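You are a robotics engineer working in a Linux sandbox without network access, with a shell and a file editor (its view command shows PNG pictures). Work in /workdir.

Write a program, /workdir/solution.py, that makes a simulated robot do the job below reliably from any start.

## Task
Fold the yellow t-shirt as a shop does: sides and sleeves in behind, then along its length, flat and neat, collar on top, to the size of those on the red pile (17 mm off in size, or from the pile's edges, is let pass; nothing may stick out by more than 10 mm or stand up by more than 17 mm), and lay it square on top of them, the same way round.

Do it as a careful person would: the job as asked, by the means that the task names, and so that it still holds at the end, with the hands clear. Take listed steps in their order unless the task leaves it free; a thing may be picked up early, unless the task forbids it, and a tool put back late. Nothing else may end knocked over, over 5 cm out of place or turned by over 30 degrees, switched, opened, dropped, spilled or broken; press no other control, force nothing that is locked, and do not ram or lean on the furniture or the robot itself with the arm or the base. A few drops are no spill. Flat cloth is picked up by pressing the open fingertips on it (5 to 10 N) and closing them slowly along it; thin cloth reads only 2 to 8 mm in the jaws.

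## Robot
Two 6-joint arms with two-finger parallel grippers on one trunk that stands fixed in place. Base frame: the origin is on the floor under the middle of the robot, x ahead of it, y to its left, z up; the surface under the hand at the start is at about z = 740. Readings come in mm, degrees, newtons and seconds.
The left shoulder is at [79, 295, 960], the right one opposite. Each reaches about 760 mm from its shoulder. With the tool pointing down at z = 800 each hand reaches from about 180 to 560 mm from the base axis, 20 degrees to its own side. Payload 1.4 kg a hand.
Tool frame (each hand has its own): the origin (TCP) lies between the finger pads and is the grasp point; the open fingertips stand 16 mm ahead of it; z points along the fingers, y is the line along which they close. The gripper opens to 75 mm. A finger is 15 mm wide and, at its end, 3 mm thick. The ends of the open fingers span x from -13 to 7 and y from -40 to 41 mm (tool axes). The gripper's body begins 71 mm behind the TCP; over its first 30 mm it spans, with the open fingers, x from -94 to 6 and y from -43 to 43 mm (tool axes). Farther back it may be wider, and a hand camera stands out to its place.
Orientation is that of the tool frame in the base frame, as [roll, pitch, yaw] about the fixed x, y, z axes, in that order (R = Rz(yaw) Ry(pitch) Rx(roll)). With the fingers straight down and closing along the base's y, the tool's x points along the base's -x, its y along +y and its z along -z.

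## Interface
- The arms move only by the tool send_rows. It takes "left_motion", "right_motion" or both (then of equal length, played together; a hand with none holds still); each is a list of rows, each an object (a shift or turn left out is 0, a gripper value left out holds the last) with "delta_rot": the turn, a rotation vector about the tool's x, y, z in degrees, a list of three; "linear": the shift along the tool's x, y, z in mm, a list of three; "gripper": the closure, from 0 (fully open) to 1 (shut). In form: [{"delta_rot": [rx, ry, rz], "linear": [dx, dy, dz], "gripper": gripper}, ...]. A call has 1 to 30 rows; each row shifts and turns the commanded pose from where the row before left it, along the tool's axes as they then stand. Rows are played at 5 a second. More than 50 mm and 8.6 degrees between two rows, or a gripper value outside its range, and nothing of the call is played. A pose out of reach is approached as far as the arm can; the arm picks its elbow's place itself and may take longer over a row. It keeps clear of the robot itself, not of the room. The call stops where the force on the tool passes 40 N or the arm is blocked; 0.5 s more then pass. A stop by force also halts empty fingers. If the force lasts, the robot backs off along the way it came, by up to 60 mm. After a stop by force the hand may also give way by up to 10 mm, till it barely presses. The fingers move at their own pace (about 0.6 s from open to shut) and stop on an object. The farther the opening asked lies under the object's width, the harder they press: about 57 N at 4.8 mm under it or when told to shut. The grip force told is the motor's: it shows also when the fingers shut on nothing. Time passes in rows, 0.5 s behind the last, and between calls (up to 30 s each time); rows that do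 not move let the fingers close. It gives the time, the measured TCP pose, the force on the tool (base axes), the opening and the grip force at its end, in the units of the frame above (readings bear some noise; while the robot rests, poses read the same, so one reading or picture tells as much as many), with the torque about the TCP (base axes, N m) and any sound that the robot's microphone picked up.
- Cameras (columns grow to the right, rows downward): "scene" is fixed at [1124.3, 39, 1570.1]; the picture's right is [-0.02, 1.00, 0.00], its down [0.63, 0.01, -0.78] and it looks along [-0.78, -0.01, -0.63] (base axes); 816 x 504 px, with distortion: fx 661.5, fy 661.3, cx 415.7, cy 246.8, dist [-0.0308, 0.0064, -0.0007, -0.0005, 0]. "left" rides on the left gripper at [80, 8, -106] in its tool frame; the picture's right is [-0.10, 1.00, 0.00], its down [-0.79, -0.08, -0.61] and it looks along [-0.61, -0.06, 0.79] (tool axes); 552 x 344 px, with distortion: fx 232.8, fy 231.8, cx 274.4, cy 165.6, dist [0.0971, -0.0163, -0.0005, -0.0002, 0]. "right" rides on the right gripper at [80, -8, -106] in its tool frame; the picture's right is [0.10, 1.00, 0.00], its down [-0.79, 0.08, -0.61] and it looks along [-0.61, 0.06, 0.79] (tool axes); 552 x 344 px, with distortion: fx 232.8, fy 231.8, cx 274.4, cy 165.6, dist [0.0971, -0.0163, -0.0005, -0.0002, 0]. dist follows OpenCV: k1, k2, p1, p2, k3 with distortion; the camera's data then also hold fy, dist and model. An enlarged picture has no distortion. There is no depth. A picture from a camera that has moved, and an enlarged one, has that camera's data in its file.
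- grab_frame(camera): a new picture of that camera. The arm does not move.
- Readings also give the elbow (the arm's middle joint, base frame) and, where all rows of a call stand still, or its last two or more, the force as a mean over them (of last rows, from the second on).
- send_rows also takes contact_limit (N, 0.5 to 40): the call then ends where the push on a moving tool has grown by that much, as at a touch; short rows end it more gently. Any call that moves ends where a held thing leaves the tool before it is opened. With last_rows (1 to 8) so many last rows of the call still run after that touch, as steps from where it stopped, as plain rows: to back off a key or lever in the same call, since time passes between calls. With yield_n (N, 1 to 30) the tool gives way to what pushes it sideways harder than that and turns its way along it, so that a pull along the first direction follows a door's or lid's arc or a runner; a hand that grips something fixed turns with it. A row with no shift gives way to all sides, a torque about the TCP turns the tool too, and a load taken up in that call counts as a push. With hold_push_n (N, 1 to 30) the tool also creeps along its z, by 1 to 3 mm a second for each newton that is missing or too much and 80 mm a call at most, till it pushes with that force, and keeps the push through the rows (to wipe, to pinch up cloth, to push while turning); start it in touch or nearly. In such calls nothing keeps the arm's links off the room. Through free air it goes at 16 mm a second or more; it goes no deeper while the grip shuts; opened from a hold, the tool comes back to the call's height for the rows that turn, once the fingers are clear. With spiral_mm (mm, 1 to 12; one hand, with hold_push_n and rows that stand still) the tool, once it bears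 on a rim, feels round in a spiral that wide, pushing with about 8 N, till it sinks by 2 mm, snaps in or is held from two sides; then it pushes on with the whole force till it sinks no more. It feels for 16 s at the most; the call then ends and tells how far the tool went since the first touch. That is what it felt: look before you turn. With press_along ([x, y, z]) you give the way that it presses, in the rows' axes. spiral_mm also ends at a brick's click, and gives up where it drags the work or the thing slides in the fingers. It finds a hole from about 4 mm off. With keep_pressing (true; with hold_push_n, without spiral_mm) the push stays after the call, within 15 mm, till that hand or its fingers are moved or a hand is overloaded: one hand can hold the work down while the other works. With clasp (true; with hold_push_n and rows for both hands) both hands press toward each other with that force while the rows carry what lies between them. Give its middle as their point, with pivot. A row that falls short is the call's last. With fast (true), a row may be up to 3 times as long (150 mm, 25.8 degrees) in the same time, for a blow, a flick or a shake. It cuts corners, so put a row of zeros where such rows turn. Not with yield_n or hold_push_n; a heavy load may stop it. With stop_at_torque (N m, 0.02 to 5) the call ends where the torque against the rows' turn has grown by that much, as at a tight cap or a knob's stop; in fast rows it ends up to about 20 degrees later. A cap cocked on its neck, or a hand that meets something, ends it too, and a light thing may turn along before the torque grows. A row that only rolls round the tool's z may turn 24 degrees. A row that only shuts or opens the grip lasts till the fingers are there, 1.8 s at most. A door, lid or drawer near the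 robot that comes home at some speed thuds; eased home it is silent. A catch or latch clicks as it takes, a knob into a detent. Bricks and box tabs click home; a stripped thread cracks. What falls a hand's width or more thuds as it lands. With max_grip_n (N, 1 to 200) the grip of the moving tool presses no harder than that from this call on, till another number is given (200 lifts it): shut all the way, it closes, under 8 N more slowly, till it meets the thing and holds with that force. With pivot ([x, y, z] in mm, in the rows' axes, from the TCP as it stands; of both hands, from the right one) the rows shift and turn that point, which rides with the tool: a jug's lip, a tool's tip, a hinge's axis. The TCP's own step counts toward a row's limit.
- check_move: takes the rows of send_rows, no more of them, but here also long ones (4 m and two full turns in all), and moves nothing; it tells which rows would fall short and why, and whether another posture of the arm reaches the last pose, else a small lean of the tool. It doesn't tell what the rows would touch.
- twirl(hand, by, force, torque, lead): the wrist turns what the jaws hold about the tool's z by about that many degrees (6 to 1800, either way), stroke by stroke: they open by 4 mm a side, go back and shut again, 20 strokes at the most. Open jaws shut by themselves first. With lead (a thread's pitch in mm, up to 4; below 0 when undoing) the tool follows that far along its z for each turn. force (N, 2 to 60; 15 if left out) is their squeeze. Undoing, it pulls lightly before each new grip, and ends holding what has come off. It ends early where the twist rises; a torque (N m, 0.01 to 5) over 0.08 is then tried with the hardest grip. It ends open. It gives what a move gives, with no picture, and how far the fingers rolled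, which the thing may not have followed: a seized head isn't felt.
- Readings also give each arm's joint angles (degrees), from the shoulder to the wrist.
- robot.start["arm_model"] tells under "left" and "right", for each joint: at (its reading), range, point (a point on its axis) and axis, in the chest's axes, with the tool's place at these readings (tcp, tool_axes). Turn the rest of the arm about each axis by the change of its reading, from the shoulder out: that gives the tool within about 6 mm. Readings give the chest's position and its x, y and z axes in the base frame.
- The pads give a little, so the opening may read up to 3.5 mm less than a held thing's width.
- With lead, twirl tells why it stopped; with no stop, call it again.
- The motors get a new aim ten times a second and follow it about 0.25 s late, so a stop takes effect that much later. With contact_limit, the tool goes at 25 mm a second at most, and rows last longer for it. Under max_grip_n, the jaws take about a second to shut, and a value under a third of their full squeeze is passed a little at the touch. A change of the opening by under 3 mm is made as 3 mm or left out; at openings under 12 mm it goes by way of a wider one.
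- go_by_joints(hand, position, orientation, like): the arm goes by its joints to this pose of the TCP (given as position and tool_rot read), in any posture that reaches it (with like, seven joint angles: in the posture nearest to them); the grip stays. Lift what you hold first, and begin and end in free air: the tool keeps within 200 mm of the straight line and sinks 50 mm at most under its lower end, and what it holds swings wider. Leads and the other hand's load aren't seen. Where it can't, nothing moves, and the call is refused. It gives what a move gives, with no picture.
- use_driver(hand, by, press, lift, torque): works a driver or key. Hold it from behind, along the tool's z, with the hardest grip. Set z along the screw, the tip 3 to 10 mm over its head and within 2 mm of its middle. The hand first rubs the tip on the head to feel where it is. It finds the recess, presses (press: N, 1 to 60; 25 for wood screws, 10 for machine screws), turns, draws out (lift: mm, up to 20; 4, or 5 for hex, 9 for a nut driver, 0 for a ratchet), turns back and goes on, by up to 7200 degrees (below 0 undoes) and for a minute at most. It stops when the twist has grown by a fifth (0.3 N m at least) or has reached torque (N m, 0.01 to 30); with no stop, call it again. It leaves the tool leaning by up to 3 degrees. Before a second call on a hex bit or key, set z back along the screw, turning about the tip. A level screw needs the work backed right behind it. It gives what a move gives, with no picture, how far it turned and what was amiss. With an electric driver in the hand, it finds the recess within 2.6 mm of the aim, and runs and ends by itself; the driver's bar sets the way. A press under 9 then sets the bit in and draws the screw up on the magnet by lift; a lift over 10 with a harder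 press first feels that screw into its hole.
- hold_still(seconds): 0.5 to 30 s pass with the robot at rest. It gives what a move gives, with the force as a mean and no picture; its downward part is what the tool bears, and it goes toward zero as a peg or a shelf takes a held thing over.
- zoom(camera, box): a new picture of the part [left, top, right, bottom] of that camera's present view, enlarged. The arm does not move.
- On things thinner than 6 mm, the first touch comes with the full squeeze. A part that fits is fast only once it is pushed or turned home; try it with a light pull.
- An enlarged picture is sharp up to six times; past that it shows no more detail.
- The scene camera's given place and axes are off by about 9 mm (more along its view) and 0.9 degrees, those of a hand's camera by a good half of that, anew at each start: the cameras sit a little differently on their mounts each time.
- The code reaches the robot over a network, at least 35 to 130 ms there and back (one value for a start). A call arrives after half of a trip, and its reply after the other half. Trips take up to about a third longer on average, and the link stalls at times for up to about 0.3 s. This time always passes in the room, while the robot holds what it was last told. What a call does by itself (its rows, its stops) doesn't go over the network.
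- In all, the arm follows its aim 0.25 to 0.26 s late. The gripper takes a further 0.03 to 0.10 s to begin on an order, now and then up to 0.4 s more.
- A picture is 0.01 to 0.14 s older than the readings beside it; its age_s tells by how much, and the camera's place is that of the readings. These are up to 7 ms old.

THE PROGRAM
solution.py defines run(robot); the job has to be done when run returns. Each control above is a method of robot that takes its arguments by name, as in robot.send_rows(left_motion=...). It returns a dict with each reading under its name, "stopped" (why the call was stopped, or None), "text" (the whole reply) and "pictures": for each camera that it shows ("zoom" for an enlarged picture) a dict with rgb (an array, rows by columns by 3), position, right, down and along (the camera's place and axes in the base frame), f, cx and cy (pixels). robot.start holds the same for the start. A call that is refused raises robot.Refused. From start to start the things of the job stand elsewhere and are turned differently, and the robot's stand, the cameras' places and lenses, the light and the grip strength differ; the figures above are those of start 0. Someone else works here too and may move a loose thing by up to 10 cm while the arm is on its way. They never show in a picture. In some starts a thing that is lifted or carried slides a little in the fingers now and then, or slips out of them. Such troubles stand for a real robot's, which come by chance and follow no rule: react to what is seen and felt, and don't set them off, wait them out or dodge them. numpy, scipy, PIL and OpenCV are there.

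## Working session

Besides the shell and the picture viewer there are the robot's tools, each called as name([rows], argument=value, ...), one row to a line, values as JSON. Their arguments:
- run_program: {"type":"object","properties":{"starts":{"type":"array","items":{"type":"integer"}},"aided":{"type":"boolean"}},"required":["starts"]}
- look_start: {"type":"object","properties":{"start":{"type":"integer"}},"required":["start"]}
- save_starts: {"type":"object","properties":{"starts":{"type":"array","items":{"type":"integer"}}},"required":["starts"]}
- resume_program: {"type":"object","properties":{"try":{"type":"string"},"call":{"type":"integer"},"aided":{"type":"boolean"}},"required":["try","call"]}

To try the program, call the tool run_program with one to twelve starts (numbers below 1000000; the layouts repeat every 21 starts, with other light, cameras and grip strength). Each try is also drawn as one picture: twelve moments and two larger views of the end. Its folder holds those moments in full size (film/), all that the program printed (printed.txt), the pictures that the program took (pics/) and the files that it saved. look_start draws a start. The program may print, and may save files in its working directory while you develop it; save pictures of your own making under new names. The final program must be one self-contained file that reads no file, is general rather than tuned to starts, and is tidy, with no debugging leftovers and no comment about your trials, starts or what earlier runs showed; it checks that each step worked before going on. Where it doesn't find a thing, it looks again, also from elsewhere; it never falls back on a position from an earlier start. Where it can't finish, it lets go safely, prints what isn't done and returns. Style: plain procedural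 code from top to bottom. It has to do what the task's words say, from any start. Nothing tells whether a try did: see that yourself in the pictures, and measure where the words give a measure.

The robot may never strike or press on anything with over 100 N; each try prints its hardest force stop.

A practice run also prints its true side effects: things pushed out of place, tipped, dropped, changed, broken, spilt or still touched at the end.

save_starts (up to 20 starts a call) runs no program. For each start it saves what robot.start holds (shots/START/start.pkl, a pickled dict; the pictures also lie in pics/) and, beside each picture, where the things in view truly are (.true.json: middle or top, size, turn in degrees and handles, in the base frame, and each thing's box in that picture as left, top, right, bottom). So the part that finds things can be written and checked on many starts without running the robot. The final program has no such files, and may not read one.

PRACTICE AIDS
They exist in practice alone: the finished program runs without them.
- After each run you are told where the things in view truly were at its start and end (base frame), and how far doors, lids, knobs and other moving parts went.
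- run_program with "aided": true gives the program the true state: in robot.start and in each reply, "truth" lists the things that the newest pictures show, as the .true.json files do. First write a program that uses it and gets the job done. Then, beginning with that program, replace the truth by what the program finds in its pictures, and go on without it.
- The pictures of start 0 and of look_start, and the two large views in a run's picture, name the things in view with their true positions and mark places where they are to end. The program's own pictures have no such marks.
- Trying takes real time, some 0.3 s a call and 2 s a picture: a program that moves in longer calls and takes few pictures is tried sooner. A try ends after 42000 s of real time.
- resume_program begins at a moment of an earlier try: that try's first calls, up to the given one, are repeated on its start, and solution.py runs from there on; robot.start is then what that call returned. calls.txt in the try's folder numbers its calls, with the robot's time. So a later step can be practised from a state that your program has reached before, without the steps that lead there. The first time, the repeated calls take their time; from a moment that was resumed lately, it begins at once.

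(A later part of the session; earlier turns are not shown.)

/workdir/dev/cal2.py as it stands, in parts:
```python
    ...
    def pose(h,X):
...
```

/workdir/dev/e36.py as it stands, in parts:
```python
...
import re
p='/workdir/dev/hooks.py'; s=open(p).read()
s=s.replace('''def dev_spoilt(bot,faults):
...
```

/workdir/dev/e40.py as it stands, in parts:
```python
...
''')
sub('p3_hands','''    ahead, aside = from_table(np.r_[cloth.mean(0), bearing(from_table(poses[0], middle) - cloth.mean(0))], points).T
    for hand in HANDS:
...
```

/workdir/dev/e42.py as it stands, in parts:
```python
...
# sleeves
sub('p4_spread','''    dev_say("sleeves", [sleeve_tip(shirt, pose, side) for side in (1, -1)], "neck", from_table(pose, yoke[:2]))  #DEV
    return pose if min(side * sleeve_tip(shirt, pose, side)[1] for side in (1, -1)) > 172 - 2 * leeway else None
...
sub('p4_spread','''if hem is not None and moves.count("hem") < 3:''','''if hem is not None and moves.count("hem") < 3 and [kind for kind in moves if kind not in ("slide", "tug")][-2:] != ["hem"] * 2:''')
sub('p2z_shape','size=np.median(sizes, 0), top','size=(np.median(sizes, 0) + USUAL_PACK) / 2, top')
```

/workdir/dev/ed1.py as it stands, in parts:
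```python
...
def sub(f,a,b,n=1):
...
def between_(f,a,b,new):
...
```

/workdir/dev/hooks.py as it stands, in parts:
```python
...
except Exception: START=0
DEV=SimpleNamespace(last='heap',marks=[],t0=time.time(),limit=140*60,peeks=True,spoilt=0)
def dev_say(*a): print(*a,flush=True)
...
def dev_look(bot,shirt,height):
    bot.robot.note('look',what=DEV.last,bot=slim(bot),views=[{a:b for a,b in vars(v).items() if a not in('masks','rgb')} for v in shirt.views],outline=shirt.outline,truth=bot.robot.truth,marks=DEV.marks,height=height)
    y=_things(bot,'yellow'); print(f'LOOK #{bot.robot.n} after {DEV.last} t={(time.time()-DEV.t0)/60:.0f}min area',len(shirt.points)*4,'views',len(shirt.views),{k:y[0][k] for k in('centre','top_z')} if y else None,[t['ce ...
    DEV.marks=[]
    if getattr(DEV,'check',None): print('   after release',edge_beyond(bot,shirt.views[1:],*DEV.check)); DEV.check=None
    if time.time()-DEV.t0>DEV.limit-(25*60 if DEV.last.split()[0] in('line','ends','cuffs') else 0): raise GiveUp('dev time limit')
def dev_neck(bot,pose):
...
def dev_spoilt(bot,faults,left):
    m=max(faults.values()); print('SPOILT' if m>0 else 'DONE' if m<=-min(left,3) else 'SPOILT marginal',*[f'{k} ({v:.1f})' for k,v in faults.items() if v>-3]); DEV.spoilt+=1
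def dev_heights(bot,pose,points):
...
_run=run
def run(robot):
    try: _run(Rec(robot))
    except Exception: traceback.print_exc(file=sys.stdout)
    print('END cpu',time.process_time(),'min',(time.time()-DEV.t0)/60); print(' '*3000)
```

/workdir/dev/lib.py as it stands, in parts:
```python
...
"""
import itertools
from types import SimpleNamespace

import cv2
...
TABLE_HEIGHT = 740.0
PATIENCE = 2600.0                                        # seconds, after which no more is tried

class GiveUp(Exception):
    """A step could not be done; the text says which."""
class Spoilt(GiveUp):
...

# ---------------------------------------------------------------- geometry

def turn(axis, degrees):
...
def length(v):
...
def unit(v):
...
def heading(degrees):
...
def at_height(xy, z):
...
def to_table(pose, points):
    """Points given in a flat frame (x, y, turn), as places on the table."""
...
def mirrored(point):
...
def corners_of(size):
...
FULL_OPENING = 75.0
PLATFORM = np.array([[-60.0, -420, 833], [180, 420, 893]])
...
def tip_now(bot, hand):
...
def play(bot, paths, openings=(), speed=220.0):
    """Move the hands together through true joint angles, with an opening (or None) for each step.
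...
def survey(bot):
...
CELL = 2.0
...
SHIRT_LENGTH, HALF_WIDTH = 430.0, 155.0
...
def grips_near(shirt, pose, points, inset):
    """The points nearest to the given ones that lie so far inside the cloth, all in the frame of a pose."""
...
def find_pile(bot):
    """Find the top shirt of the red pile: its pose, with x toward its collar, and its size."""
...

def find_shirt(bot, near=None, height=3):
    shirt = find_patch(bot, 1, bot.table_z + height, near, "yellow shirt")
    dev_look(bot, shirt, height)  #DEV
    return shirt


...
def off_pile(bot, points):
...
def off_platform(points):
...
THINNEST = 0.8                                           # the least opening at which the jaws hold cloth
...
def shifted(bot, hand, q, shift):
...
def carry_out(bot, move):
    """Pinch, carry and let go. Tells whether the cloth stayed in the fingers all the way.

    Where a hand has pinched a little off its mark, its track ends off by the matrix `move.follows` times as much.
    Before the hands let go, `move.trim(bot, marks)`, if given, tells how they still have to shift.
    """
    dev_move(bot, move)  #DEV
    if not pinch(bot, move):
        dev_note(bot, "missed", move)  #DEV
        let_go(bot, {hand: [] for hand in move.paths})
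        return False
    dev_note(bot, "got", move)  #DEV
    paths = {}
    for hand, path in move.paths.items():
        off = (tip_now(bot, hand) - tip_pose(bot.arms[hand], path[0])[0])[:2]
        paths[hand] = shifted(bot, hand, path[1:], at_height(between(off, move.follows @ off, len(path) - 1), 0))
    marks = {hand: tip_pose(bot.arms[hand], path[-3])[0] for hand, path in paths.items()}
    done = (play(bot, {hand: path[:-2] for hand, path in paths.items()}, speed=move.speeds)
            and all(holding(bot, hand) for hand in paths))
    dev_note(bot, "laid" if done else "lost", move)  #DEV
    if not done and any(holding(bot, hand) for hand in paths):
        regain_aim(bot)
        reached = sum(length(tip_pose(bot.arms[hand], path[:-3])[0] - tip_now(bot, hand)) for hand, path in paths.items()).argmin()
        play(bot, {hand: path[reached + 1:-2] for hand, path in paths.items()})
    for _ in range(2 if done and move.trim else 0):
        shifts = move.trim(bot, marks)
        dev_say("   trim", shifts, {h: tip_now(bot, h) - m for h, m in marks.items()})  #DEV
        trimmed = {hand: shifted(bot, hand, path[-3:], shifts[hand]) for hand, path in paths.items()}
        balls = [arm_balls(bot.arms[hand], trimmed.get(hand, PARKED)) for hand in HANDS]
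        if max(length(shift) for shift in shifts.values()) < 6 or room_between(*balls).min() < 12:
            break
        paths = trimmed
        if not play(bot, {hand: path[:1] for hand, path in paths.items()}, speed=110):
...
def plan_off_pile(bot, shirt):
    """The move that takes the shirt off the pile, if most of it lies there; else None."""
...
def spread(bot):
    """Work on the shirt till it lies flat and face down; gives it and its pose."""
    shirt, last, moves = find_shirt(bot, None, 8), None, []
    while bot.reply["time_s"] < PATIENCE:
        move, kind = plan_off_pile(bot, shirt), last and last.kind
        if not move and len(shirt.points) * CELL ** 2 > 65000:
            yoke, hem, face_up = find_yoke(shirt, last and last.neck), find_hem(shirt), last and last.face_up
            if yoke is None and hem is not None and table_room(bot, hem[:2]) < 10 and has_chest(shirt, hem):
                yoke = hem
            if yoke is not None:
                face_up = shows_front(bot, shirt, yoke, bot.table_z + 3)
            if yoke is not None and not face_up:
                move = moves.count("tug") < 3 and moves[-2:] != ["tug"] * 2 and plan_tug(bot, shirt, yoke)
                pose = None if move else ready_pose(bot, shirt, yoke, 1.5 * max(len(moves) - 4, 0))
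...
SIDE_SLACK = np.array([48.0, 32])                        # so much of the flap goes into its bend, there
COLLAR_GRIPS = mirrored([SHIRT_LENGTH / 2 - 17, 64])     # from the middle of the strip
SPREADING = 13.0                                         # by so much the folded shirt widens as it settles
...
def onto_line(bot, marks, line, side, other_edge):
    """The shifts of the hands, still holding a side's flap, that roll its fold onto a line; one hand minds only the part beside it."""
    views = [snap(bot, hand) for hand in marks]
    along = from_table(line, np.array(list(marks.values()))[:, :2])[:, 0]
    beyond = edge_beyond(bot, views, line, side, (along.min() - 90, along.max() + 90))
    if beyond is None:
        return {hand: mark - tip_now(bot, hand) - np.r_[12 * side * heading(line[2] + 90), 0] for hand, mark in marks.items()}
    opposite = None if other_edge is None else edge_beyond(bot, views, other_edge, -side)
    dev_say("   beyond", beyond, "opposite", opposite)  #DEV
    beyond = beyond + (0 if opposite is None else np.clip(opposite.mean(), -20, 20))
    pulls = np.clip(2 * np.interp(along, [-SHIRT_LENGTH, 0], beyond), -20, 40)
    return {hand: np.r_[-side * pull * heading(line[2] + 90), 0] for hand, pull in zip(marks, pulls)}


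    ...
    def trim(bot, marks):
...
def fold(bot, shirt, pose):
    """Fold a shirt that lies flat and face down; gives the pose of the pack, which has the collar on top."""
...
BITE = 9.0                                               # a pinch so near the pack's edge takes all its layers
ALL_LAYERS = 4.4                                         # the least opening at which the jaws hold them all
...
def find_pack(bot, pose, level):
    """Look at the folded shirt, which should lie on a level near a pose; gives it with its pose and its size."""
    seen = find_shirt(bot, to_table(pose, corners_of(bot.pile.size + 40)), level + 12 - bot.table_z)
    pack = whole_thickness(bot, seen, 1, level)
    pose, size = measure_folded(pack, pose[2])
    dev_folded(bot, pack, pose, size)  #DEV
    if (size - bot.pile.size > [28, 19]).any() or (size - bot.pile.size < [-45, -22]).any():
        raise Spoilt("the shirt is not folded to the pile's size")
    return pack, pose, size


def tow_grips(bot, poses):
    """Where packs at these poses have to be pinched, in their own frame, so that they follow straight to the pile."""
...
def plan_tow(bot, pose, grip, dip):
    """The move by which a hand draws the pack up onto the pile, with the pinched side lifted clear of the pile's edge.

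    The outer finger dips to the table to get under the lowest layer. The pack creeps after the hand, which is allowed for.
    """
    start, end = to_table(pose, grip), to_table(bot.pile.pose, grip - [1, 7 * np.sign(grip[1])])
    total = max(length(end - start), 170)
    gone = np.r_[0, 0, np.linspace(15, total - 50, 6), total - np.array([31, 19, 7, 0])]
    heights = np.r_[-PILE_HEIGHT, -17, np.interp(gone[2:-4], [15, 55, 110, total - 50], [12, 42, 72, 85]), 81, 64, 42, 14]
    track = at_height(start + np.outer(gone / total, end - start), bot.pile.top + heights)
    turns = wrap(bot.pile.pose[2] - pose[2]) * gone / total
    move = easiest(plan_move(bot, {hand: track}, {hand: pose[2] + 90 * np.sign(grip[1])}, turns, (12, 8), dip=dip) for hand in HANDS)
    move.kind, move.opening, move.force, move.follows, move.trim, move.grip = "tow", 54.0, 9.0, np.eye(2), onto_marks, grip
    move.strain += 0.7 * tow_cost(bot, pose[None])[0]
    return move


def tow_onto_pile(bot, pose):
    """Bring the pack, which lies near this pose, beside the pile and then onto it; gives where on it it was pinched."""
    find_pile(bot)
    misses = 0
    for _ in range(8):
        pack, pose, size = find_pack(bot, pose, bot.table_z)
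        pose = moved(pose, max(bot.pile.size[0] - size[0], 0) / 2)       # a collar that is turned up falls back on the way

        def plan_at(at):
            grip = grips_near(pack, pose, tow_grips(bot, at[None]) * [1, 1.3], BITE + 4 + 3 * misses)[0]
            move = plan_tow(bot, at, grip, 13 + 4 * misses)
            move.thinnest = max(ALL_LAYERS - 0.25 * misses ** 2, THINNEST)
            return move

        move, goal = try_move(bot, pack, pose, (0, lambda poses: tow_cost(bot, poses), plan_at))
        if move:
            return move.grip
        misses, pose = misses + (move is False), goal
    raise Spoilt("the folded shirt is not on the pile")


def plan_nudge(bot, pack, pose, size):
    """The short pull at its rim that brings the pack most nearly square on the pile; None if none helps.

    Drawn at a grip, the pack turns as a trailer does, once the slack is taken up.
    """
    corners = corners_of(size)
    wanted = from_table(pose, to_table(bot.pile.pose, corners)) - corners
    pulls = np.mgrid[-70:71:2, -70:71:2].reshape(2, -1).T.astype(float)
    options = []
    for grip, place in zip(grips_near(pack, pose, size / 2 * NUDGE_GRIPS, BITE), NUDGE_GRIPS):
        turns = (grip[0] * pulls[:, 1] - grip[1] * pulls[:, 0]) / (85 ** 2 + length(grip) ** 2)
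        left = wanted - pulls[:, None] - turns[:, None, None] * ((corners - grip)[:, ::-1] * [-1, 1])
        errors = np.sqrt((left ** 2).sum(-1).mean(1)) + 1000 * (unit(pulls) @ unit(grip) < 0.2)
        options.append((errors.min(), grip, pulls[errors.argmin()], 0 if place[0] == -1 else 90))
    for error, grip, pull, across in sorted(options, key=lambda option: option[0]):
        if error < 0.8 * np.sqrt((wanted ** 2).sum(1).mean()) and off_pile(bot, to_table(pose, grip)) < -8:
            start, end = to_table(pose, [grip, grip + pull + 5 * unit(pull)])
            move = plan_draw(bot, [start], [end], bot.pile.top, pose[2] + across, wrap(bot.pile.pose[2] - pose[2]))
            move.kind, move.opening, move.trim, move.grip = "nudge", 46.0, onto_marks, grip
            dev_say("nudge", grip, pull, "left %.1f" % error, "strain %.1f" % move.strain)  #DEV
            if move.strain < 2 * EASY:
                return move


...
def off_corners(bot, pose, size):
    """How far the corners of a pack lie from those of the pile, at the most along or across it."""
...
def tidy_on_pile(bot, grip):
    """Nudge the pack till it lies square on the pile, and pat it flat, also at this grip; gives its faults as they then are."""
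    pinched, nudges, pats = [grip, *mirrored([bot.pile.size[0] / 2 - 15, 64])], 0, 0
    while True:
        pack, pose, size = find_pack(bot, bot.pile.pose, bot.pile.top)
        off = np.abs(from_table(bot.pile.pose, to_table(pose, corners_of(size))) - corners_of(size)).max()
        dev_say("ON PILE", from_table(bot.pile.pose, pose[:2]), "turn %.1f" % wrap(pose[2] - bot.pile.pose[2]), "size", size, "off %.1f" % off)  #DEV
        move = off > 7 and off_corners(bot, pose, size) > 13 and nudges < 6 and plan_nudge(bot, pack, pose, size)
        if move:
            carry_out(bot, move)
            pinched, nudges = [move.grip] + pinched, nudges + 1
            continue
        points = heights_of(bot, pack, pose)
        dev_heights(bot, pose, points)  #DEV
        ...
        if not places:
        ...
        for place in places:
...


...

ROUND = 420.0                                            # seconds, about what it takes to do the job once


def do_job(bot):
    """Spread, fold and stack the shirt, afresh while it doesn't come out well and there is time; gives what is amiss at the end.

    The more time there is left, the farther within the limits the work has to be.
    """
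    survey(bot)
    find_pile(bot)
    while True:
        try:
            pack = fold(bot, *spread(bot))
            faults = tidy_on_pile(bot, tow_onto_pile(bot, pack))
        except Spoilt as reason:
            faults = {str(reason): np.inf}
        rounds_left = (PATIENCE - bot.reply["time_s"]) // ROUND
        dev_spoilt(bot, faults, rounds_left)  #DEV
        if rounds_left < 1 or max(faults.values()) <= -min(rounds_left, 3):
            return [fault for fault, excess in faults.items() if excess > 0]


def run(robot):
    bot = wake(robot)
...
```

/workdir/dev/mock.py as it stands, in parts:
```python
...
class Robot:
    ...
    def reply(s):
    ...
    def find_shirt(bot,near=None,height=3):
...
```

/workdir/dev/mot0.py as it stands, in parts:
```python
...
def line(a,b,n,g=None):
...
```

View /workdir/view/a.png

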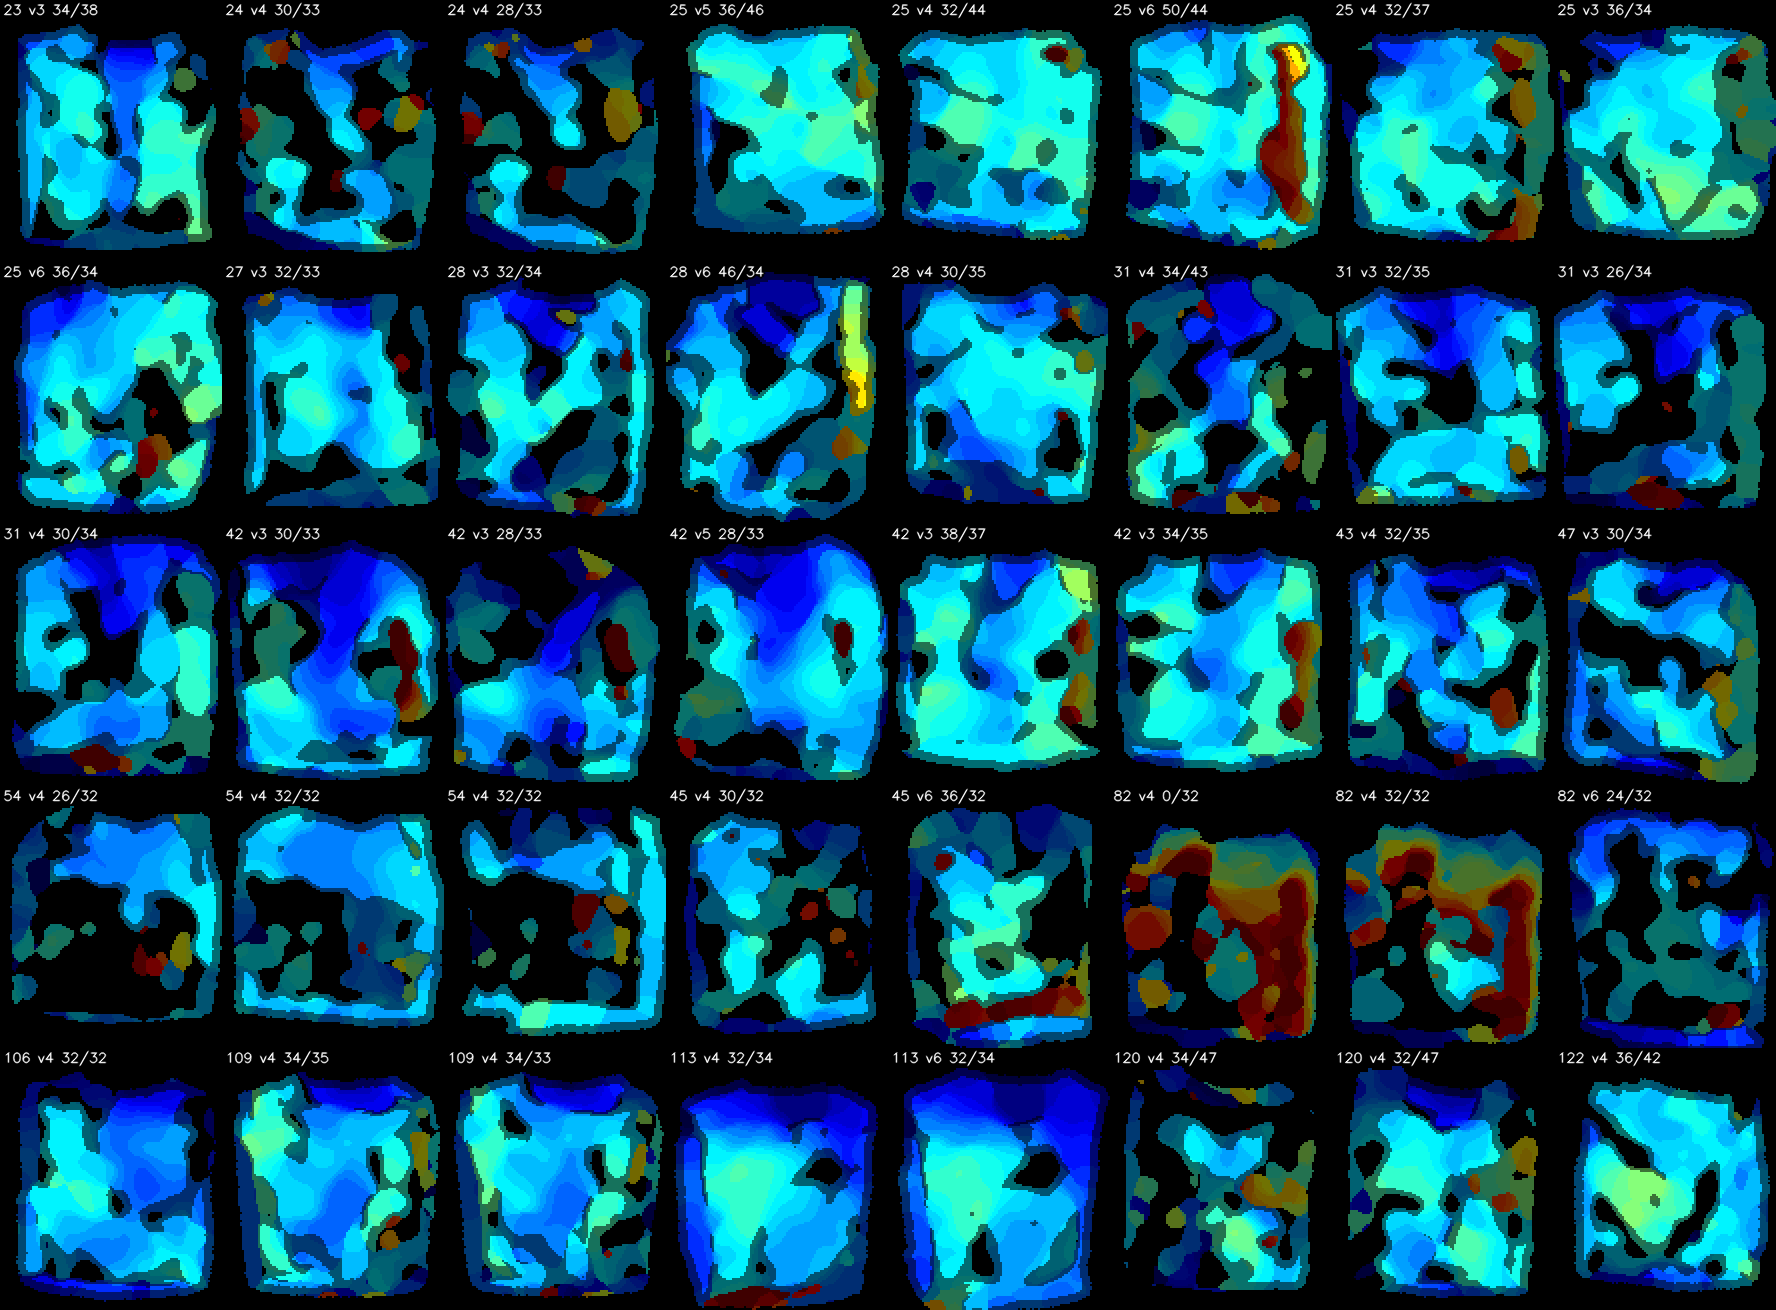

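```bash
cd /workdir/dev; for r in 029 030 031 032 033; do python3 nudges.py $r 2>/dev/null| cut -c1-230; done; grep -c "^   lost" ../runs/03[0-3]_*/printed.txt | grep -v ":0"; grep -h -B3 "^   lost" ../runs/03[0-3]_*/printed.txt | grep -v "^  #" | cut -c1-170; cat parts/p1_arm.py | sed -n '/^def play/,$p'; sed -n '/^def wake/,/^def [a-v]/p' parts/*.py | head -50
```

```text
29 21 g(-11,87) p(16,6) w 7.8 7.4 d(6,7,-1) ds(5,-0) off 21>18
29 21 g(39,-92) p(-6,-14) w 5.0 4.6 d(0,-5,-1) ds(-2,8) off 18>11
29 22 g(40,-89) p(-2,-14) w 3.4 1.8 d(1,-1,-0) ds(1,0) off 25>24
29 22 g(-55,84) p(10,10) w 6.8 3.2 d(-2,5,-1) ds(0,2) off 24>24
29 22 g(38,-91) p(2,-16) w 5.2 3.4 d(3,-5,-1) ds(-0,-1) off 24>19
29 22 g(40,-88) p(4,-10) w 6.2 4.0 d(2,-2,0) ds(-1,-0) off 20>17
29 29 g(38,-84) p(-6,-20) w 5.3 4.6 d(2,-8,-5) ds(0,0) off 34>23
29 29 g(-55,87) p(8,8) w 4.0 3.6 d(-1,1,-2) ds(-2,2) off 23>22
29 32 g(-12,87) p(28,10) w 5.9 3.6 d(7,8,-4) ds(3,-4) off 30>18
29 32 g(-58,87) p(8,10) w 3.0 3.0 d(1,4,-3) ds(-5,1) off 18>16
29 32 g(-54,96) p(16,14) w 3.0 3.0 d(-9,12,-3) ds(-0,8) off 21>24
29 39 g(41,-92) p(-18,-22) w 3.7 3.7 d(3,-12,-4) ds(-3,2) off 33>16
29 39 g(-62,89) p(12,14) w 6.4 3.7 d(-2,6,-3) ds(0,-3) off 16>13
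29 39 g(45,-86) p(-2,-8) w 6.4 3.9 d(5,-1,-1) ds(-0,4) off 13>6
29 51 g(-14,88) p(26,10) w 4.2 4.2 d(11,10,-5) ds(-2,0) off 37>16
29 51 g(39,-89) p(2,-12) w 3.1 3.1 d(1,-3,-0) ds(1,3) off 16>15
29 51 g(40,-89) p(2,-10) w 3.4 3.4 d(-0,-4,-1) ds(-1,2) off 15>14
30 23 g(39,86) p(0,10) w 6.5 3.8 d(5,3,3) ds(2,3) off 13>4
30 24 g(-12,92) p(16,10) w 0.0 d(-0,-2,-1) ds(-2,-4) off 21>21
30 24 g(-10,90) p(14,12) w 2.5 2.5 d(3,4,0) ds(3,8) off 21>18
30 24 g(-55,83) p(12,12) w 6.9 3.2 d(2,3,-6) ds(3,0) off 18>4
30 25 g(-55,85) p(0,12) w 4.7 4.7 d(-1,6,-6) ds(-0,-1) off 14>12
30 25 g(36,83) p(-8,8) w 3.2 2.9 d(2,0,1) ds(5,1) off 12>10
30 25 g(-12,83) p(-26,18) w 6.1 3.6 d(-8,9,8) ds(-8,6) off 41>16
30 25 g(-9,87) p(-4,12) w 6.8 4.0 d(-1,8,5) ds(-3,8) off 16>12
30 25 g(-53,87) p(6,8) w 5.0 4.7 d(-1,2,-2) ds(2,-1) off 12>6
30 25 g(-7,92) p(4,6) w 4.0 4.0 d(4,5,-0) ds(-2,6) off 9>4
30 25 g(-89,73) p(4,8) w 2.5 2.5 d(-4,6,-5) ds(6,1) off 8>8
30 27 g(40,84) p(-6,26) w 4.5 4.5 d(6,19,8) ds(1,-3) off 34>6
30 28 g(-58,85) p(16,18) w 4.4 4.1 d(1,7,-6) ds(2,4) off 23>10
30 28 g(41,-88) p(-4,-6) w 4.8 4.6 d(1,-1,-1) ds(4,-3) off 10>6
30 28 g(41,87) p(-16,14) w 4.8 4.4 d(-1,6,5) ds(1,2) off 24>7
30 31 g(34,93) p(8,8) w 3.4 3.4 d(7,3,0) ds(-0,-0) off 12>9
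30 31 g(-95,76) p(-2,8) w 6.8 6.5 d(-7,5,-1) ds(4,1) off 9>4
30 31 g(38,89) p(-8,20) w 6.5 4.1 d(4,13,7) ds(4,4) off 26>6
30 31 g(-97,79) p(4,8) w 7.1 6.8 d(-1,4,-2) ds(2,2) off 8>6
30 42 g(42,-94) p(-20,-16) w 6.6 3.3 d(7,-13,-7) ds(-8,11) off 26>14
30 42 g(-61,96) p(0,12) w 0.0 d(-1,1,1) ds(2,-2) off 14>14
30 42 g(-57,97) p(2,12) w 4.4 4.2 d(-2,5,-1) ds(-0,-1) off 14>6
30 42 g(-61,91) p(4,6) w 3.5 3.5 d(-1,7,-2) ds(-1,4) off 9>5
30 43 g(-54,91) p(4,6) w 5.6 3.4 d(-1,2,-1) ds(-1,-4) off 8>6
30 43 g(-12,90) p(4,4) w 6.5 3.7 d(2,2,1) ds(0,-2) off 7>8
30 47 g(-11,89) p(18,8) w 0.0 d(-1,-0,-1) ds(-4,1) off 20>18
30 47 g(36,90) p(18,4) w 1.8 1.8 d(9,3,0) ds(5,-3) off 18>16
30 47 g(-98,69) p(6,16) w 6.0 4.7 d(-6,7,-6) ds(2,0) off 16>6
30 54 g(-57,90) p(-8,12) w 4.5 2.5 d(-4,8,-1) ds(-1,7) off 14>7
30 54 g(32,91) p(-2,6) w 3.8 3.5 d(-2,1,1) ds(-2,1) off 7>4
31 44 g(-56,90) p(-14,6) w 5.4 4.1 d(-9,8,2) ds(0,-1) off 15>3
31 46 g(-102,66) p(-28,-8) w 1.9 1.9 d(-9,0,4) ds(7,0) off 32>15
31 46 g(-105,77) p(-14,0) w 2.1 2.1 d(2,2,-1) ds(-1,-1) off 15>19
31 46 g(-106,78) p(-18,-4) w 3.2 3.0 d(-1,2,0) ds(2,3) off 19>17
31 48 g(-110,-77) p(-10,2) w 8.0 7.2 d(-10,-11,-2) ds(6,11) off 10>9
31 49 g(41,90) p(-12,10) w 5.9 2.0 d(-1,2,2) ds(-6,0) off 16>10
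31 49 g(34,87) p(-8,6) w 6.2 5.9 d(-2,3,2) ds(1,-4) off 10>6
31 50 g(42,91) p(-8,12) w 2.0 2.0 d(-1,7,4) ds(-0,-2) off 19>4
31 53 g(-106,75) p(-10,2) w 7.2 6.2 d(-15,7,5) ds(0,-6) off 15>18
31 53 g(-58,96) p(10,10) w 5.9 3.1 d(-0,3,-2) ds(0,-2) off 19>16
31 57 g(35,86) p(4,8) w 6.3 3.9 d(6,6,1) ds(4,-1) off 11>3
31 59 g(32,80) p(-10,20) w 2.9 2.9 d(-0,9,6) ds(8,8) off 28>11
31 59 g(-48,86) p(-2,10) w 5.9 2.0 d(1,1,2) ds(1,4) off 11>13
31 59 g(-48,88) p(2,10) w 2.9 2.8 d(0,4,-2) ds(-4,4) off 13>5
31 59 g(-104,-3) p(-4,8) w 2.9 2.9 d(-2,2,-4) ds(-5,-0) off 9>5
32 45 g(40,78) p(12,0) w 4.4 4.4 d(5,2,-0) ds(-0,-3) off 13>8
32 45 g(39,78) p(8,-2) w 4.1 4.1 d(2,-1,-1) ds(8,2) off 8>6
32 82 g(-12,84) p(16,6) w 0.0 d(-4,0,1) ds(-7,-2) off 18>23
32 82 g(-10,82) p(18,6) w 1.9 1.8 d(5,1,-0) ds(4,1) off 23>17
32 82 g(-13,83) p(10,4) w 3.3 2.1 d(0,-0,-0) ds(-6,-1) off 17>16
32 82 g(-12,82) p(10,4) w 2.2 2.2 d(1,1,-0) ds(1,2) off 16>14
32 82 g(-13,83) p(10,4) w 2.1 2.1 d(0,0,-1) ds(-4,1) off 14>12
32 82 g(41,-83) p(-2,-8) w 3.3 3.2 d(-3,-4,-2) ds(4,5) off 12>12
32 97 g(-15,94) p(-30,2) w 0.0 d(0,0,-0) ds(2,0) off 32>33
33 113 g(44,-87) p(-14,-16) w 3.6 3.6 d(-2,-7,-5) ds(-1,10) off 24>17
33 113 g(-51,87) p(8,8) w 2.1 2.1 d(-2,6,-5) ds(-2,-12) off 17>12
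33 118 g(39,89) p(-36,26) w 1.6 1.2 d(0,8,12) ds(14,-5) off 44>19
33 122 g(-12,83) p(6,14) w 2.9 2.9 d(1,7,-3) ds(-4,-1) off 18>8
33 122 g(39,85) p(0,10) w 5.3 5.3 d(-3,5,-2) ds(-4,3) off 11>11
../runs/030_start25/printed.txt:1
../runs/031_start76/printed.txt:2
../runs/032_start63/printed.txt:1
../runs/032_start64/printed.txt:1
../runs/032_start97/printed.txt:1
../runs/033_start105/printed.txt:1
   got left [-6.2  1.6 -1.2] w2.5 right [ -3.9 -10.3  -4.9] w1.4 
   lost left [5.1 2.5 2.1] w2.2 right [  6.  -11.    2.7] w0.0 
--
   got right [-5.5 -4.4 -0.1] w1.6 
   lost right [-4.4 -7.6  5.7] w0.0 
--
   got right [ 0.7 -2.3 -1.2] w2.3 left [ 3.1  1.9 -0.6] w1.6 
   lost right [-2.2 -2.6  1. ] w2.3 left [-2.5 -0.7  4.9] w0.7 
--
   got right [-3.3 -0.8 -4.2] w1.0 left [-0.2  0.8  1.8] w2.3 
   lost right [-0.6 -0.6  3. ] w0.8 left [ 0.5 -0.6 -0.3] w2.2 
--
   got right [-3.4  1.7 -0. ] w3.6 left [-14.1  -4.7  -0.5] w2.2 
   lost right [-235.4   -8.2  242.7] w3.6 left [-240.1  -15.8  242.8] w0.7 stopped in row 10 (left hand): the held thing left the tool; the commanded pose is now the meas
--
   got right [-6.5  2.1 -1.7] w1.5 left [-7.4  1.5 -5. ] w1.5 
   lost right [-91.5 -53.4  70.2] w1.5 left [-35.6 -51.3  69.7] w0.0 stopped in row 5 (left hand): the held thing left the tool; the commanded pose is now the measured on
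--
   got right [ 1.8 -1.8  0.5] w4.1 left [ 9.2 -3.7  4.4] w1.4 
   lost right [-364.7    8.9   51.2] w2.0 left [-358.3    6.6   49.3] w0.3 stopped in row 4 (left hand): the held thing left the tool; the commanded pose is now the measu
def play(bot, paths, openings=(), speed=220.0):
    """Move the hands together through true joint angles, with an opening (or None) for each step.

    Steps too long for one row at this speed (mm a second, one for all steps or for each) are divided.
    Tells whether the move ran to its end.
    """
    count = max(len(path) for path in paths.values())
    paths = {hand: np.vstack([bot.aim[hand], as_read(bot.arms[hand], np.array(path))])[np.minimum(np.arange(count + 1), len(path))]
             for hand, path in paths.items()}
    parts = np.ones(count, int)
    for hand, path in paths.items():
        beyond_reach = np.maximum(JOINT_LOW[2] - path[1:, 2:3], 0)
        path[1:] = np.clip(path[1:] + beyond_reach * [0, -0.5, 1, -0.5, 0, 0], JOINT_LOW, JOINT_HIGH - 1.5)
        shifts, turns = row_steps(hand, path)
        parts = np.maximum(parts, np.ceil(np.maximum(5 * length(shifts) / speed, length(turns) / 17) - 0.1).astype(int))
    rows = {}
    for hand, path in paths.items():
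        fine = np.vstack([path[:1]] + [between(a, b, n) for a, b, n in zip(path, path[1:], parts)])
        rows[hand] = [{"linear": s.tolist(), "delta_rot": t.tolist()} for s, t in zip(*row_steps(hand, fine))]
        for index, opening in zip(np.cumsum(parts) - parts, openings):
            if opening is not None:
                rows[hand][index]["gripper"] = float(1 - opening / FULL_OPENING)
        bot.aim[hand] = path[-1]
    fast = any(length(row["linear"]) > 49.9 or length(row["delta_rot"]) > 8.55 for hand in rows for row in rows[hand])
    for first in range(0, parts.sum(), 30):
        bot.reply = bot.robot.send_rows(**{hand + "_motion": rows[hand][first:first + 30] for hand in rows}, fast=bool(fast))
        if bot.reply["stopped"] or "out of reach" in bot.reply["text"]:
            for hand in rows:
                bot.aim[hand] = read_joints(bot.reply, hand)
                bot.aim_lost.add(hand)
            return False
    return True


def shortfall(gaps):
    """By how much the gaps along each way (the last axis) get smaller than nothing and than they are at its ends."""
    return np.maximum(np.minimum(np.minimum(gaps[..., 0], gaps[..., -1]), 0)[..., None] - gaps, 0).max(-1)


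def travel(bot, goals, opening=None):
    """Bring hands through free air to these joint angles, by a way on which the arms meet nothing."""
    ways, balls, costs = {}, {}, {}
    for hand, arm in bot.arms.items():
        start = joints_aimed(bot, hand)
        goal = goals.get(hand, start)
        detours = np.random.default_rng(0).normal([0, -10, 0, 0, 0, 0], [22, 18, 18, 20, 15, 10], (150, 6))
        vias = np.vstack([(start + goal) / 2, start, goal, (start + goal) / 2 + detours, start + detours[:40], goal + detours[:40]])
        vias = np.clip(vias, JOINT_LOW + 4, JOINT_HIGH - 4) if hand in goals else start[None]
        q = np.swapaxes(np.concatenate([np.linspace(start, vias, 9), between(vias, goal, 8)]), 0, 1)
        own = arm_balls(arm, q)
        cost = (shortfall(room_around(own, bot.table_z + 60) - 5) + shortfall(tip_pose(arm, q)[0][..., 2] - bot.table_z - 130)
                + (np.diff(q, axis=1) ** 2).sum((1, 2)) / 500)
        kept = np.unique(np.r_[np.argsort(cost)[:90:3], np.arange(min(len(q), 3))])
        ways[hand], balls[hand], costs[hand] = q[kept], own[kept], cost[kept]
    total = costs["left"][:, None] + costs["right"] + shortfall(room_between(balls["left"][:, None], balls["right"]) - 28)
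    best = dict(zip(HANDS, np.unravel_index(total.argmin(), total.shape)))
    return play(bot, {hand: ways[hand][best[hand], [4, 8, 12, 16]] for hand in goals}, [opening], 480)


def regain_aim(bot):
    """After a move that was cut short the commanded pose is unknown: command a known one."""
    for hand in sorted(bot.aim_lost):
        tip, tool = tip_pose(AS_TOLD[hand], bot.aim[hand])
        try:
            bot.reply = bot.robot.go_by_joints(hand=hand, position=(tip + tool @ TIP_TO_TCP).tolist(),
                                               orientation=Rotation.from_matrix(tool).as_euler("xyz", degrees=True).tolist(),
                                               like=bot.reply[hand + "_joint angles"])
            bot.aim_lost.discard(hand)
        except bot.robot.Refused:
            bot.aim[hand] = read_joints(bot.reply, hand)
def wake(robot):
    """All that the program knows about the robot, set up from the start's readings."""
    start = robot.start
    bot = SimpleNamespace(robot=robot, reply=start, aim={hand: read_joints(start, hand) for hand in HANDS}, aim_lost=set(),
                          table=None, table_z=TABLE_HEIGHT, pile=None, mounts={}, lenses={}, fingertips={},
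                          casts={camera: colour_cast(picture["rgb"]) for camera, picture in start["pictures"].items()})
    set_errors(bot, np.r_[ARM_ERRORS, ARM_ERRORS, np.zeros(6)])
    for hand in HANDS:
        tip, tool = tip_pose(AS_TOLD[hand], bot.aim[hand])
        place, axes = told_pose(start["pictures"][hand])
        bot.mounts[hand] = tool.T @ (place - tip), tool.T @ axes
        bot.lenses[hand] = start["pictures"][hand]
    bot.views = [whole_view(bot, camera, picture) for camera, picture in start["pictures"].items()]
    bot.lookouts = {hand: lookouts(hand) for hand in HANDS}
    return bot


def survey(bot):
```

```bash
cd /workdir/dev; cat ed1.py; cat > e43.py <<'E'
from ed1 import *
# time is counted on the clock
sub('p0_head','import itertools\n','import itertools\nimport time\n')
sub('p0_head','PATIENCE = 2600.0                                        # seconds, after which no more is tried',
 'PATIENCE = 40000.0                                       # seconds on the clock, after which no more is tried\nROUND = 6600.0                                           # about what it takes of them to do the job once')
sub('p0_head','''# ---------------------------------------------------------------- geometry
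''','''def rounds_left(bot):
    return (bot.deadline - time.monotonic()) / ROUND


# ---------------------------------------------------------------- geometry
''')
import glob
for f in glob.glob('parts/*.py'):
    s=open(f).read()
    if 'def wake' in s: name=f[6:-3]
sub(name,"table=None, table_z=TABLE_HEIGHT, pile=None,","deadline=time.monotonic() + PATIENCE, table=None, table_z=TABLE_HEIGHT, pile=None,")
sub('p2z_shape','''def find_shirt(bot, near=None, height=3):
''','''def find_shirt(bot, near=None, height=3):
    if rounds_left(bot) < 0:
        raise GiveUp("the shirt does not lie folded and tidy on the pile, and the time is up")
''')
sub('p4_spread','''    while bot.reply["time_s"] < PATIENCE:
        move, kind = plan_off_pile(bot, shirt), last and last.kind
        if not move and len(shirt.points) * CELL ** 2 > 65000:''','''    while rounds_left(bot) > 0.35:
        move, kind = plan_off_pile(bot, shirt), last and last.kind
        if not move and len(shirt.points) * CELL ** 2 > (65000 if last or moves else 120000):''')
sub('p4_spread','''    """Work on the shirt till it lies flat and face down; gives it and its pose."""''','''    """Work on the shirt till it lies flat and face down; gives it and its pose. One that is partly folded is first drawn out in a line."""''')
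between_('p7_run','ROUND = 420.0','def run(robot):','''def do_job(bot):
    """Spread, fold and stack the shirt, afresh while it doesn't come out well and there is time; gives what is amiss at the end.

    The more time there is left, the farther within the limits the work has to be.
    """
    survey(bot)
    find_pile(bot)
    for more in reversed(range(MOST_ROUNDS)):
        try:
            pack = fold(bot, *spread(bot))
            faults = tidy_on_pile(bot, tow_onto_pile(bot, pack))
        except Spoilt as reason:
            faults = {str(reason): np.inf}
        more = min(more, rounds_left(bot))
        dev_spoilt(bot, faults, more)  #DEV
        if more < 0.9 or max(faults.values()) <= -np.clip((more - 1) / 2, 0, 2):
            return [fault for fault, excess in faults.items() if excess > 0]


''')
sub('p0_head','to do the job once\n','to do the job once\nMOST_ROUNDS = 12\n')
# a grip that is lost early: put the cloth back
sub('p3_hands','''        play(bot, {hand: path[reached + 1:-2] for hand, path in paths.items()})
''','''        play(bot, {hand: path[reached + 1:-2] if reached > 2 else [*path[reached::-1], shifted(bot, hand, move.paths[hand][0], [0, 0, 12])]
                   for hand, path in paths.items()})
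''')
sub('p3_hands','''    Before the hands let go, `move.trim(bot, marks)`, if given, tells how they still have to shift.
''','''    Before the hands let go, `move.trim(bot, marks)`, if given, tells how they still have to shift.
    If one hand loses the cloth, the other goes on, or puts it back if it hasn't come far.
''')
# the trim of a side is limited in all
sub('p5_fold','''    pulls = np.clip(2 * np.interp(along, [-SHIRT_LENGTH, 0], beyond), -20, 40)
    return {hand: np.r_[-side * pull * heading(line[2] + 90), 0] for hand, pull in zip(marks, pulls)}''',
'''    pulled = np.array([(tip_now(bot, hand) - mark) @ inward for hand, mark in marks.items()])
    pulls = np.clip(2 * np.interp(along, [-SHIRT_LENGTH, 0], beyond), -20, np.minimum(LONGEST_TRIM - pulled, 40))
    return {hand: pull * inward for hand, pull in zip(marks, pulls)}''')
sub('p5_fold','''    if beyond is None:
        return {hand: mark - tip_now(bot, hand) - np.r_[12 * side * heading(line[2] + 90), 0] for hand, mark in marks.items()}''',
'''    inward = np.r_[heading(line[2] - 90 * side), 0]
    if beyond is None:
        return {hand: mark + 24 * inward - tip_now(bot, hand) for hand, mark in marks.items()}''')
sub('p5_fold','COLLAR_GRIPS =','LONGEST_TRIM = 60.0                                      # so far a flap may be drawn on beyond its planned end\nCOLLAR_GRIPS =')
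# tow
sub('p6_pile','if (size - bot.pile.size > [28, 19]).any()','if (size - bot.pile.size > [28, 15 if level == bot.table_z else 20]).any()')
sub('p6_pile','grip - [1, 7 * np.sign(grip[1])]','grip - [0, 7 * np.sign(grip[1])]')
sub('p6_pile','''    track = at_height(start + np.outer(gone / total, end - start), bot.pile.top + heights)
''','''    if off_platform(to_table(bot.pile.pose, corners_of(bot.pile.size))).min() < 10:
        heights = np.minimum(heights, PLATFORM[0, 2] - bot.pile.top - 6)
    track = at_height(start + np.outer(gone / total, end - start), bot.pile.top + heights)
''')
sub('p6_pile','''The pack creeps after the hand, which is allowed for.
''','''The pack creeps after the hand, which is allowed for.
    Where the robot's platform juts out over the pile, the pack is kept low enough to pass under it.
''')
sub('p6_pile','''    move.kind, move.opening, move.force, move.follows, move.trim, move.grip = "tow", 54.0, 9.0, np.eye(2), onto_marks, grip''',
'''    move.kind, move.force, move.follows, move.trim, move.grip = "tow", 9.0, np.eye(2), onto_marks, grip''')
sub('p6_pile','''            grip = grips_near(pack, pose, tow_grips(bot, at[None]) * [1, 1.3], BITE + 4 + 3 * misses)[0]
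            move = plan_tow(bot, at, grip, 13 + 4 * misses)
            move.thinnest = max(ALL_LAYERS - 0.25 * misses ** 2, THINNEST)
''','''            grip = grips_near(pack, pose, tow_grips(bot, at[None]) * [1, 1.3], BITE + 4 + 6 * misses)[0]
            move = plan_tow(bot, at, grip, 13 + 2 * misses)
            move.opening, move.thinnest = min(54 + 10 * misses, FULL_OPENING), ALL_LAYERS - 0.3 * misses
''')
sub('p6_pile','''        misses, pose = misses + (move is False), goal
''','''        misses, pose = misses + (move is False), goal
        if misses > 3:
            break
''')
# nudges and pats
sub('p6_pile','''def plan_nudge(bot, pack, pose, size):
    """The short pull at its rim that brings the pack most nearly square on the pile; None if none helps.

    Drawn at a grip, the pack turns as a trailer does, once the slack is taken up.
    """''','''def plan_nudge(bot, pack, pose, size, slack, failed):
    """The short pull at its rim, away from the grips that failed, that brings the pack most nearly square on the pile; None if none helps.

    Drawn at a grip, the pack turns as a trailer does, once the slack is taken up.
    """''')
sub('p6_pile','''    for error, grip, pull, across in sorted(options, key=lambda option: option[0]):
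        if error < 0.8 * np.sqrt((wanted ** 2).sum(1).mean()) and off_pile(bot, to_table(pose, grip)) < -8:
            start, end = to_table(pose, [grip, grip + pull + 5 * unit(pull)])
''','''    useful = (0.93 if off_corners(bot, pose, size) > 15 else 0.8) * np.sqrt((wanted ** 2).sum(1).mean())
    for error, grip, pull, across in sorted(options, key=lambda option: option[0]):
        start, end = to_table(pose, [grip, grip + pull + slack * unit(pull)])
        if error < useful and off_pile(bot, start) < -8 and off_platform(start) > 30 and all(length(grip - other) > 25 for other in failed):
''')
sub('p6_pile','''    pinched, nudges, pats = [grip, *mirrored([bot.pile.size[0] / 2 - 15, 64])], 0, 0
''','''    pinched, failed, nudges, pats = [grip, np.r_[40, grip[1]], *mirrored([bot.pile.size[0] / 2 - 15, 64])], [], 0, 0
''')
sub('p6_pile','''plan_nudge(bot, pack, pose, size)
        if move:
            carry_out(bot, move)
''','''plan_nudge(bot, pack, pose, size, 6 + 2 * nudges, failed)
        if move:
            failed += [] if carry_out(bot, move) else [move.grip]
''')
sub('p6_pile','and pat it flat, also at this grip;','and pat it flat, also along the side of this grip;')
s=open('hooks.py').read()
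s=s.replace("""    if time.time()-DEV.t0>DEV.limit-(25*60 if DEV.last.split()[0] in('line','ends','cuffs') else 0): raise GiveUp('dev time limit')""","""    if time.time()-DEV.t0>DEV.limit-(40*60 if DEV.last.split()[0] in('line','ends','cuffs') else 0): raise GiveUp('dev time limit')""")
s=s.replace("'DONE' if m<=-min(left,3)","'DONE' if m<=-np.clip((left-1)/2,0,2)").replace("limit=140*60","limit=260*60")
open('hooks.py','w').write(s)
E
python3 e43.py; grep -n "PLATFORM =" -A1 parts/*.py; grep -n "time_s\|PATIENCE\|ROUND" parts/*.py hooks.py mock.py rec.py; sed -n '/^def wake/,/^def survey/p' parts/*.py | head -8
```

```text
import re
def sub(f,a,b,n=1):
    p=f'/workdir/dev/parts/{f}.py'; s=open(p).read(); assert s.count(a)>=1 and (n==0 or s.count(a)==n),(f,a,s.count(a)); open(p,'w').write(s.replace(a,b))
def between_(f,a,b,new):
    p=f'/workdir/dev/parts/{f}.py'; s=open(p).read(); i=s.index(a); j=s.index(b,i) if b else len(s); open(p,'w').write(s[:i]+new+s[j:])
parts/p1_arm.py:10:PLATFORM = np.array([[-60.0, -420, 833], [180, 420, 893]])
parts/p1_arm.py-11-# Balls that cover a gripper and its camera: place from the tip in tool axes, and radius.
parts/p0_head.py:20:PATIENCE = 40000.0                                       # seconds on the clock, after which no more is tried
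parts/p0_head.py:21:ROUND = 6600.0                                           # about what it takes of them to do the job once
parts/p0_head.py:22:MOST_ROUNDS = 12
parts/p0_head.py:34:    return (bot.deadline - time.monotonic()) / ROUND
parts/p2_sight.py:240:                          deadline=time.monotonic() + PATIENCE, table=None, table_z=TABLE_HEIGHT, pile=None, mounts={}, lenses={}, fingertips={},
parts/p7_run.py:10:    for more in reversed(range(MOST_ROUNDS)):
mock.py:16:        d=dict(stopped=None,text='',time_s=s.rows*0.2+s.calls*0.6)
mock.py:81:    return f"{start} {'up' if face else 'dn'} {time.process_time()-t:.0f}s T{R.reply()['time_s']:.0f} "+' '.join(W.log)
rec.py:22:            if 'time_s' in r:
rec.py:26:                    print(f"  #{s.n} {name} t={r['time_s']} real={time.time()-t:.0f}/{time.time()-s.t0:.0f}",*[f"{h[0].upper()} {r[h+'_position']} F{r[h+'_force']} w{r[h+'_gripper_width']}" for h in('left','right')],r['stopped'] or '',*ex,flush=True)
def wake(robot):
    """All that the program knows about the robot, set up from the start's readings."""
    start = robot.start
    bot = SimpleNamespace(robot=robot, reply=start, aim={hand: read_joints(start, hand) for hand in HANDS}, aim_lost=set(),
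                          deadline=time.monotonic() + PATIENCE, table=None, table_z=TABLE_HEIGHT, pile=None, mounts={}, lenses={}, fingertips={},
                          casts={camera: colour_cast(picture["rgb"]) for camera, picture in start["pictures"].items()})
    set_errors(bot, np.r_[ARM_ERRORS, ARM_ERRORS, np.zeros(6)])
    for hand in HANDS:
```

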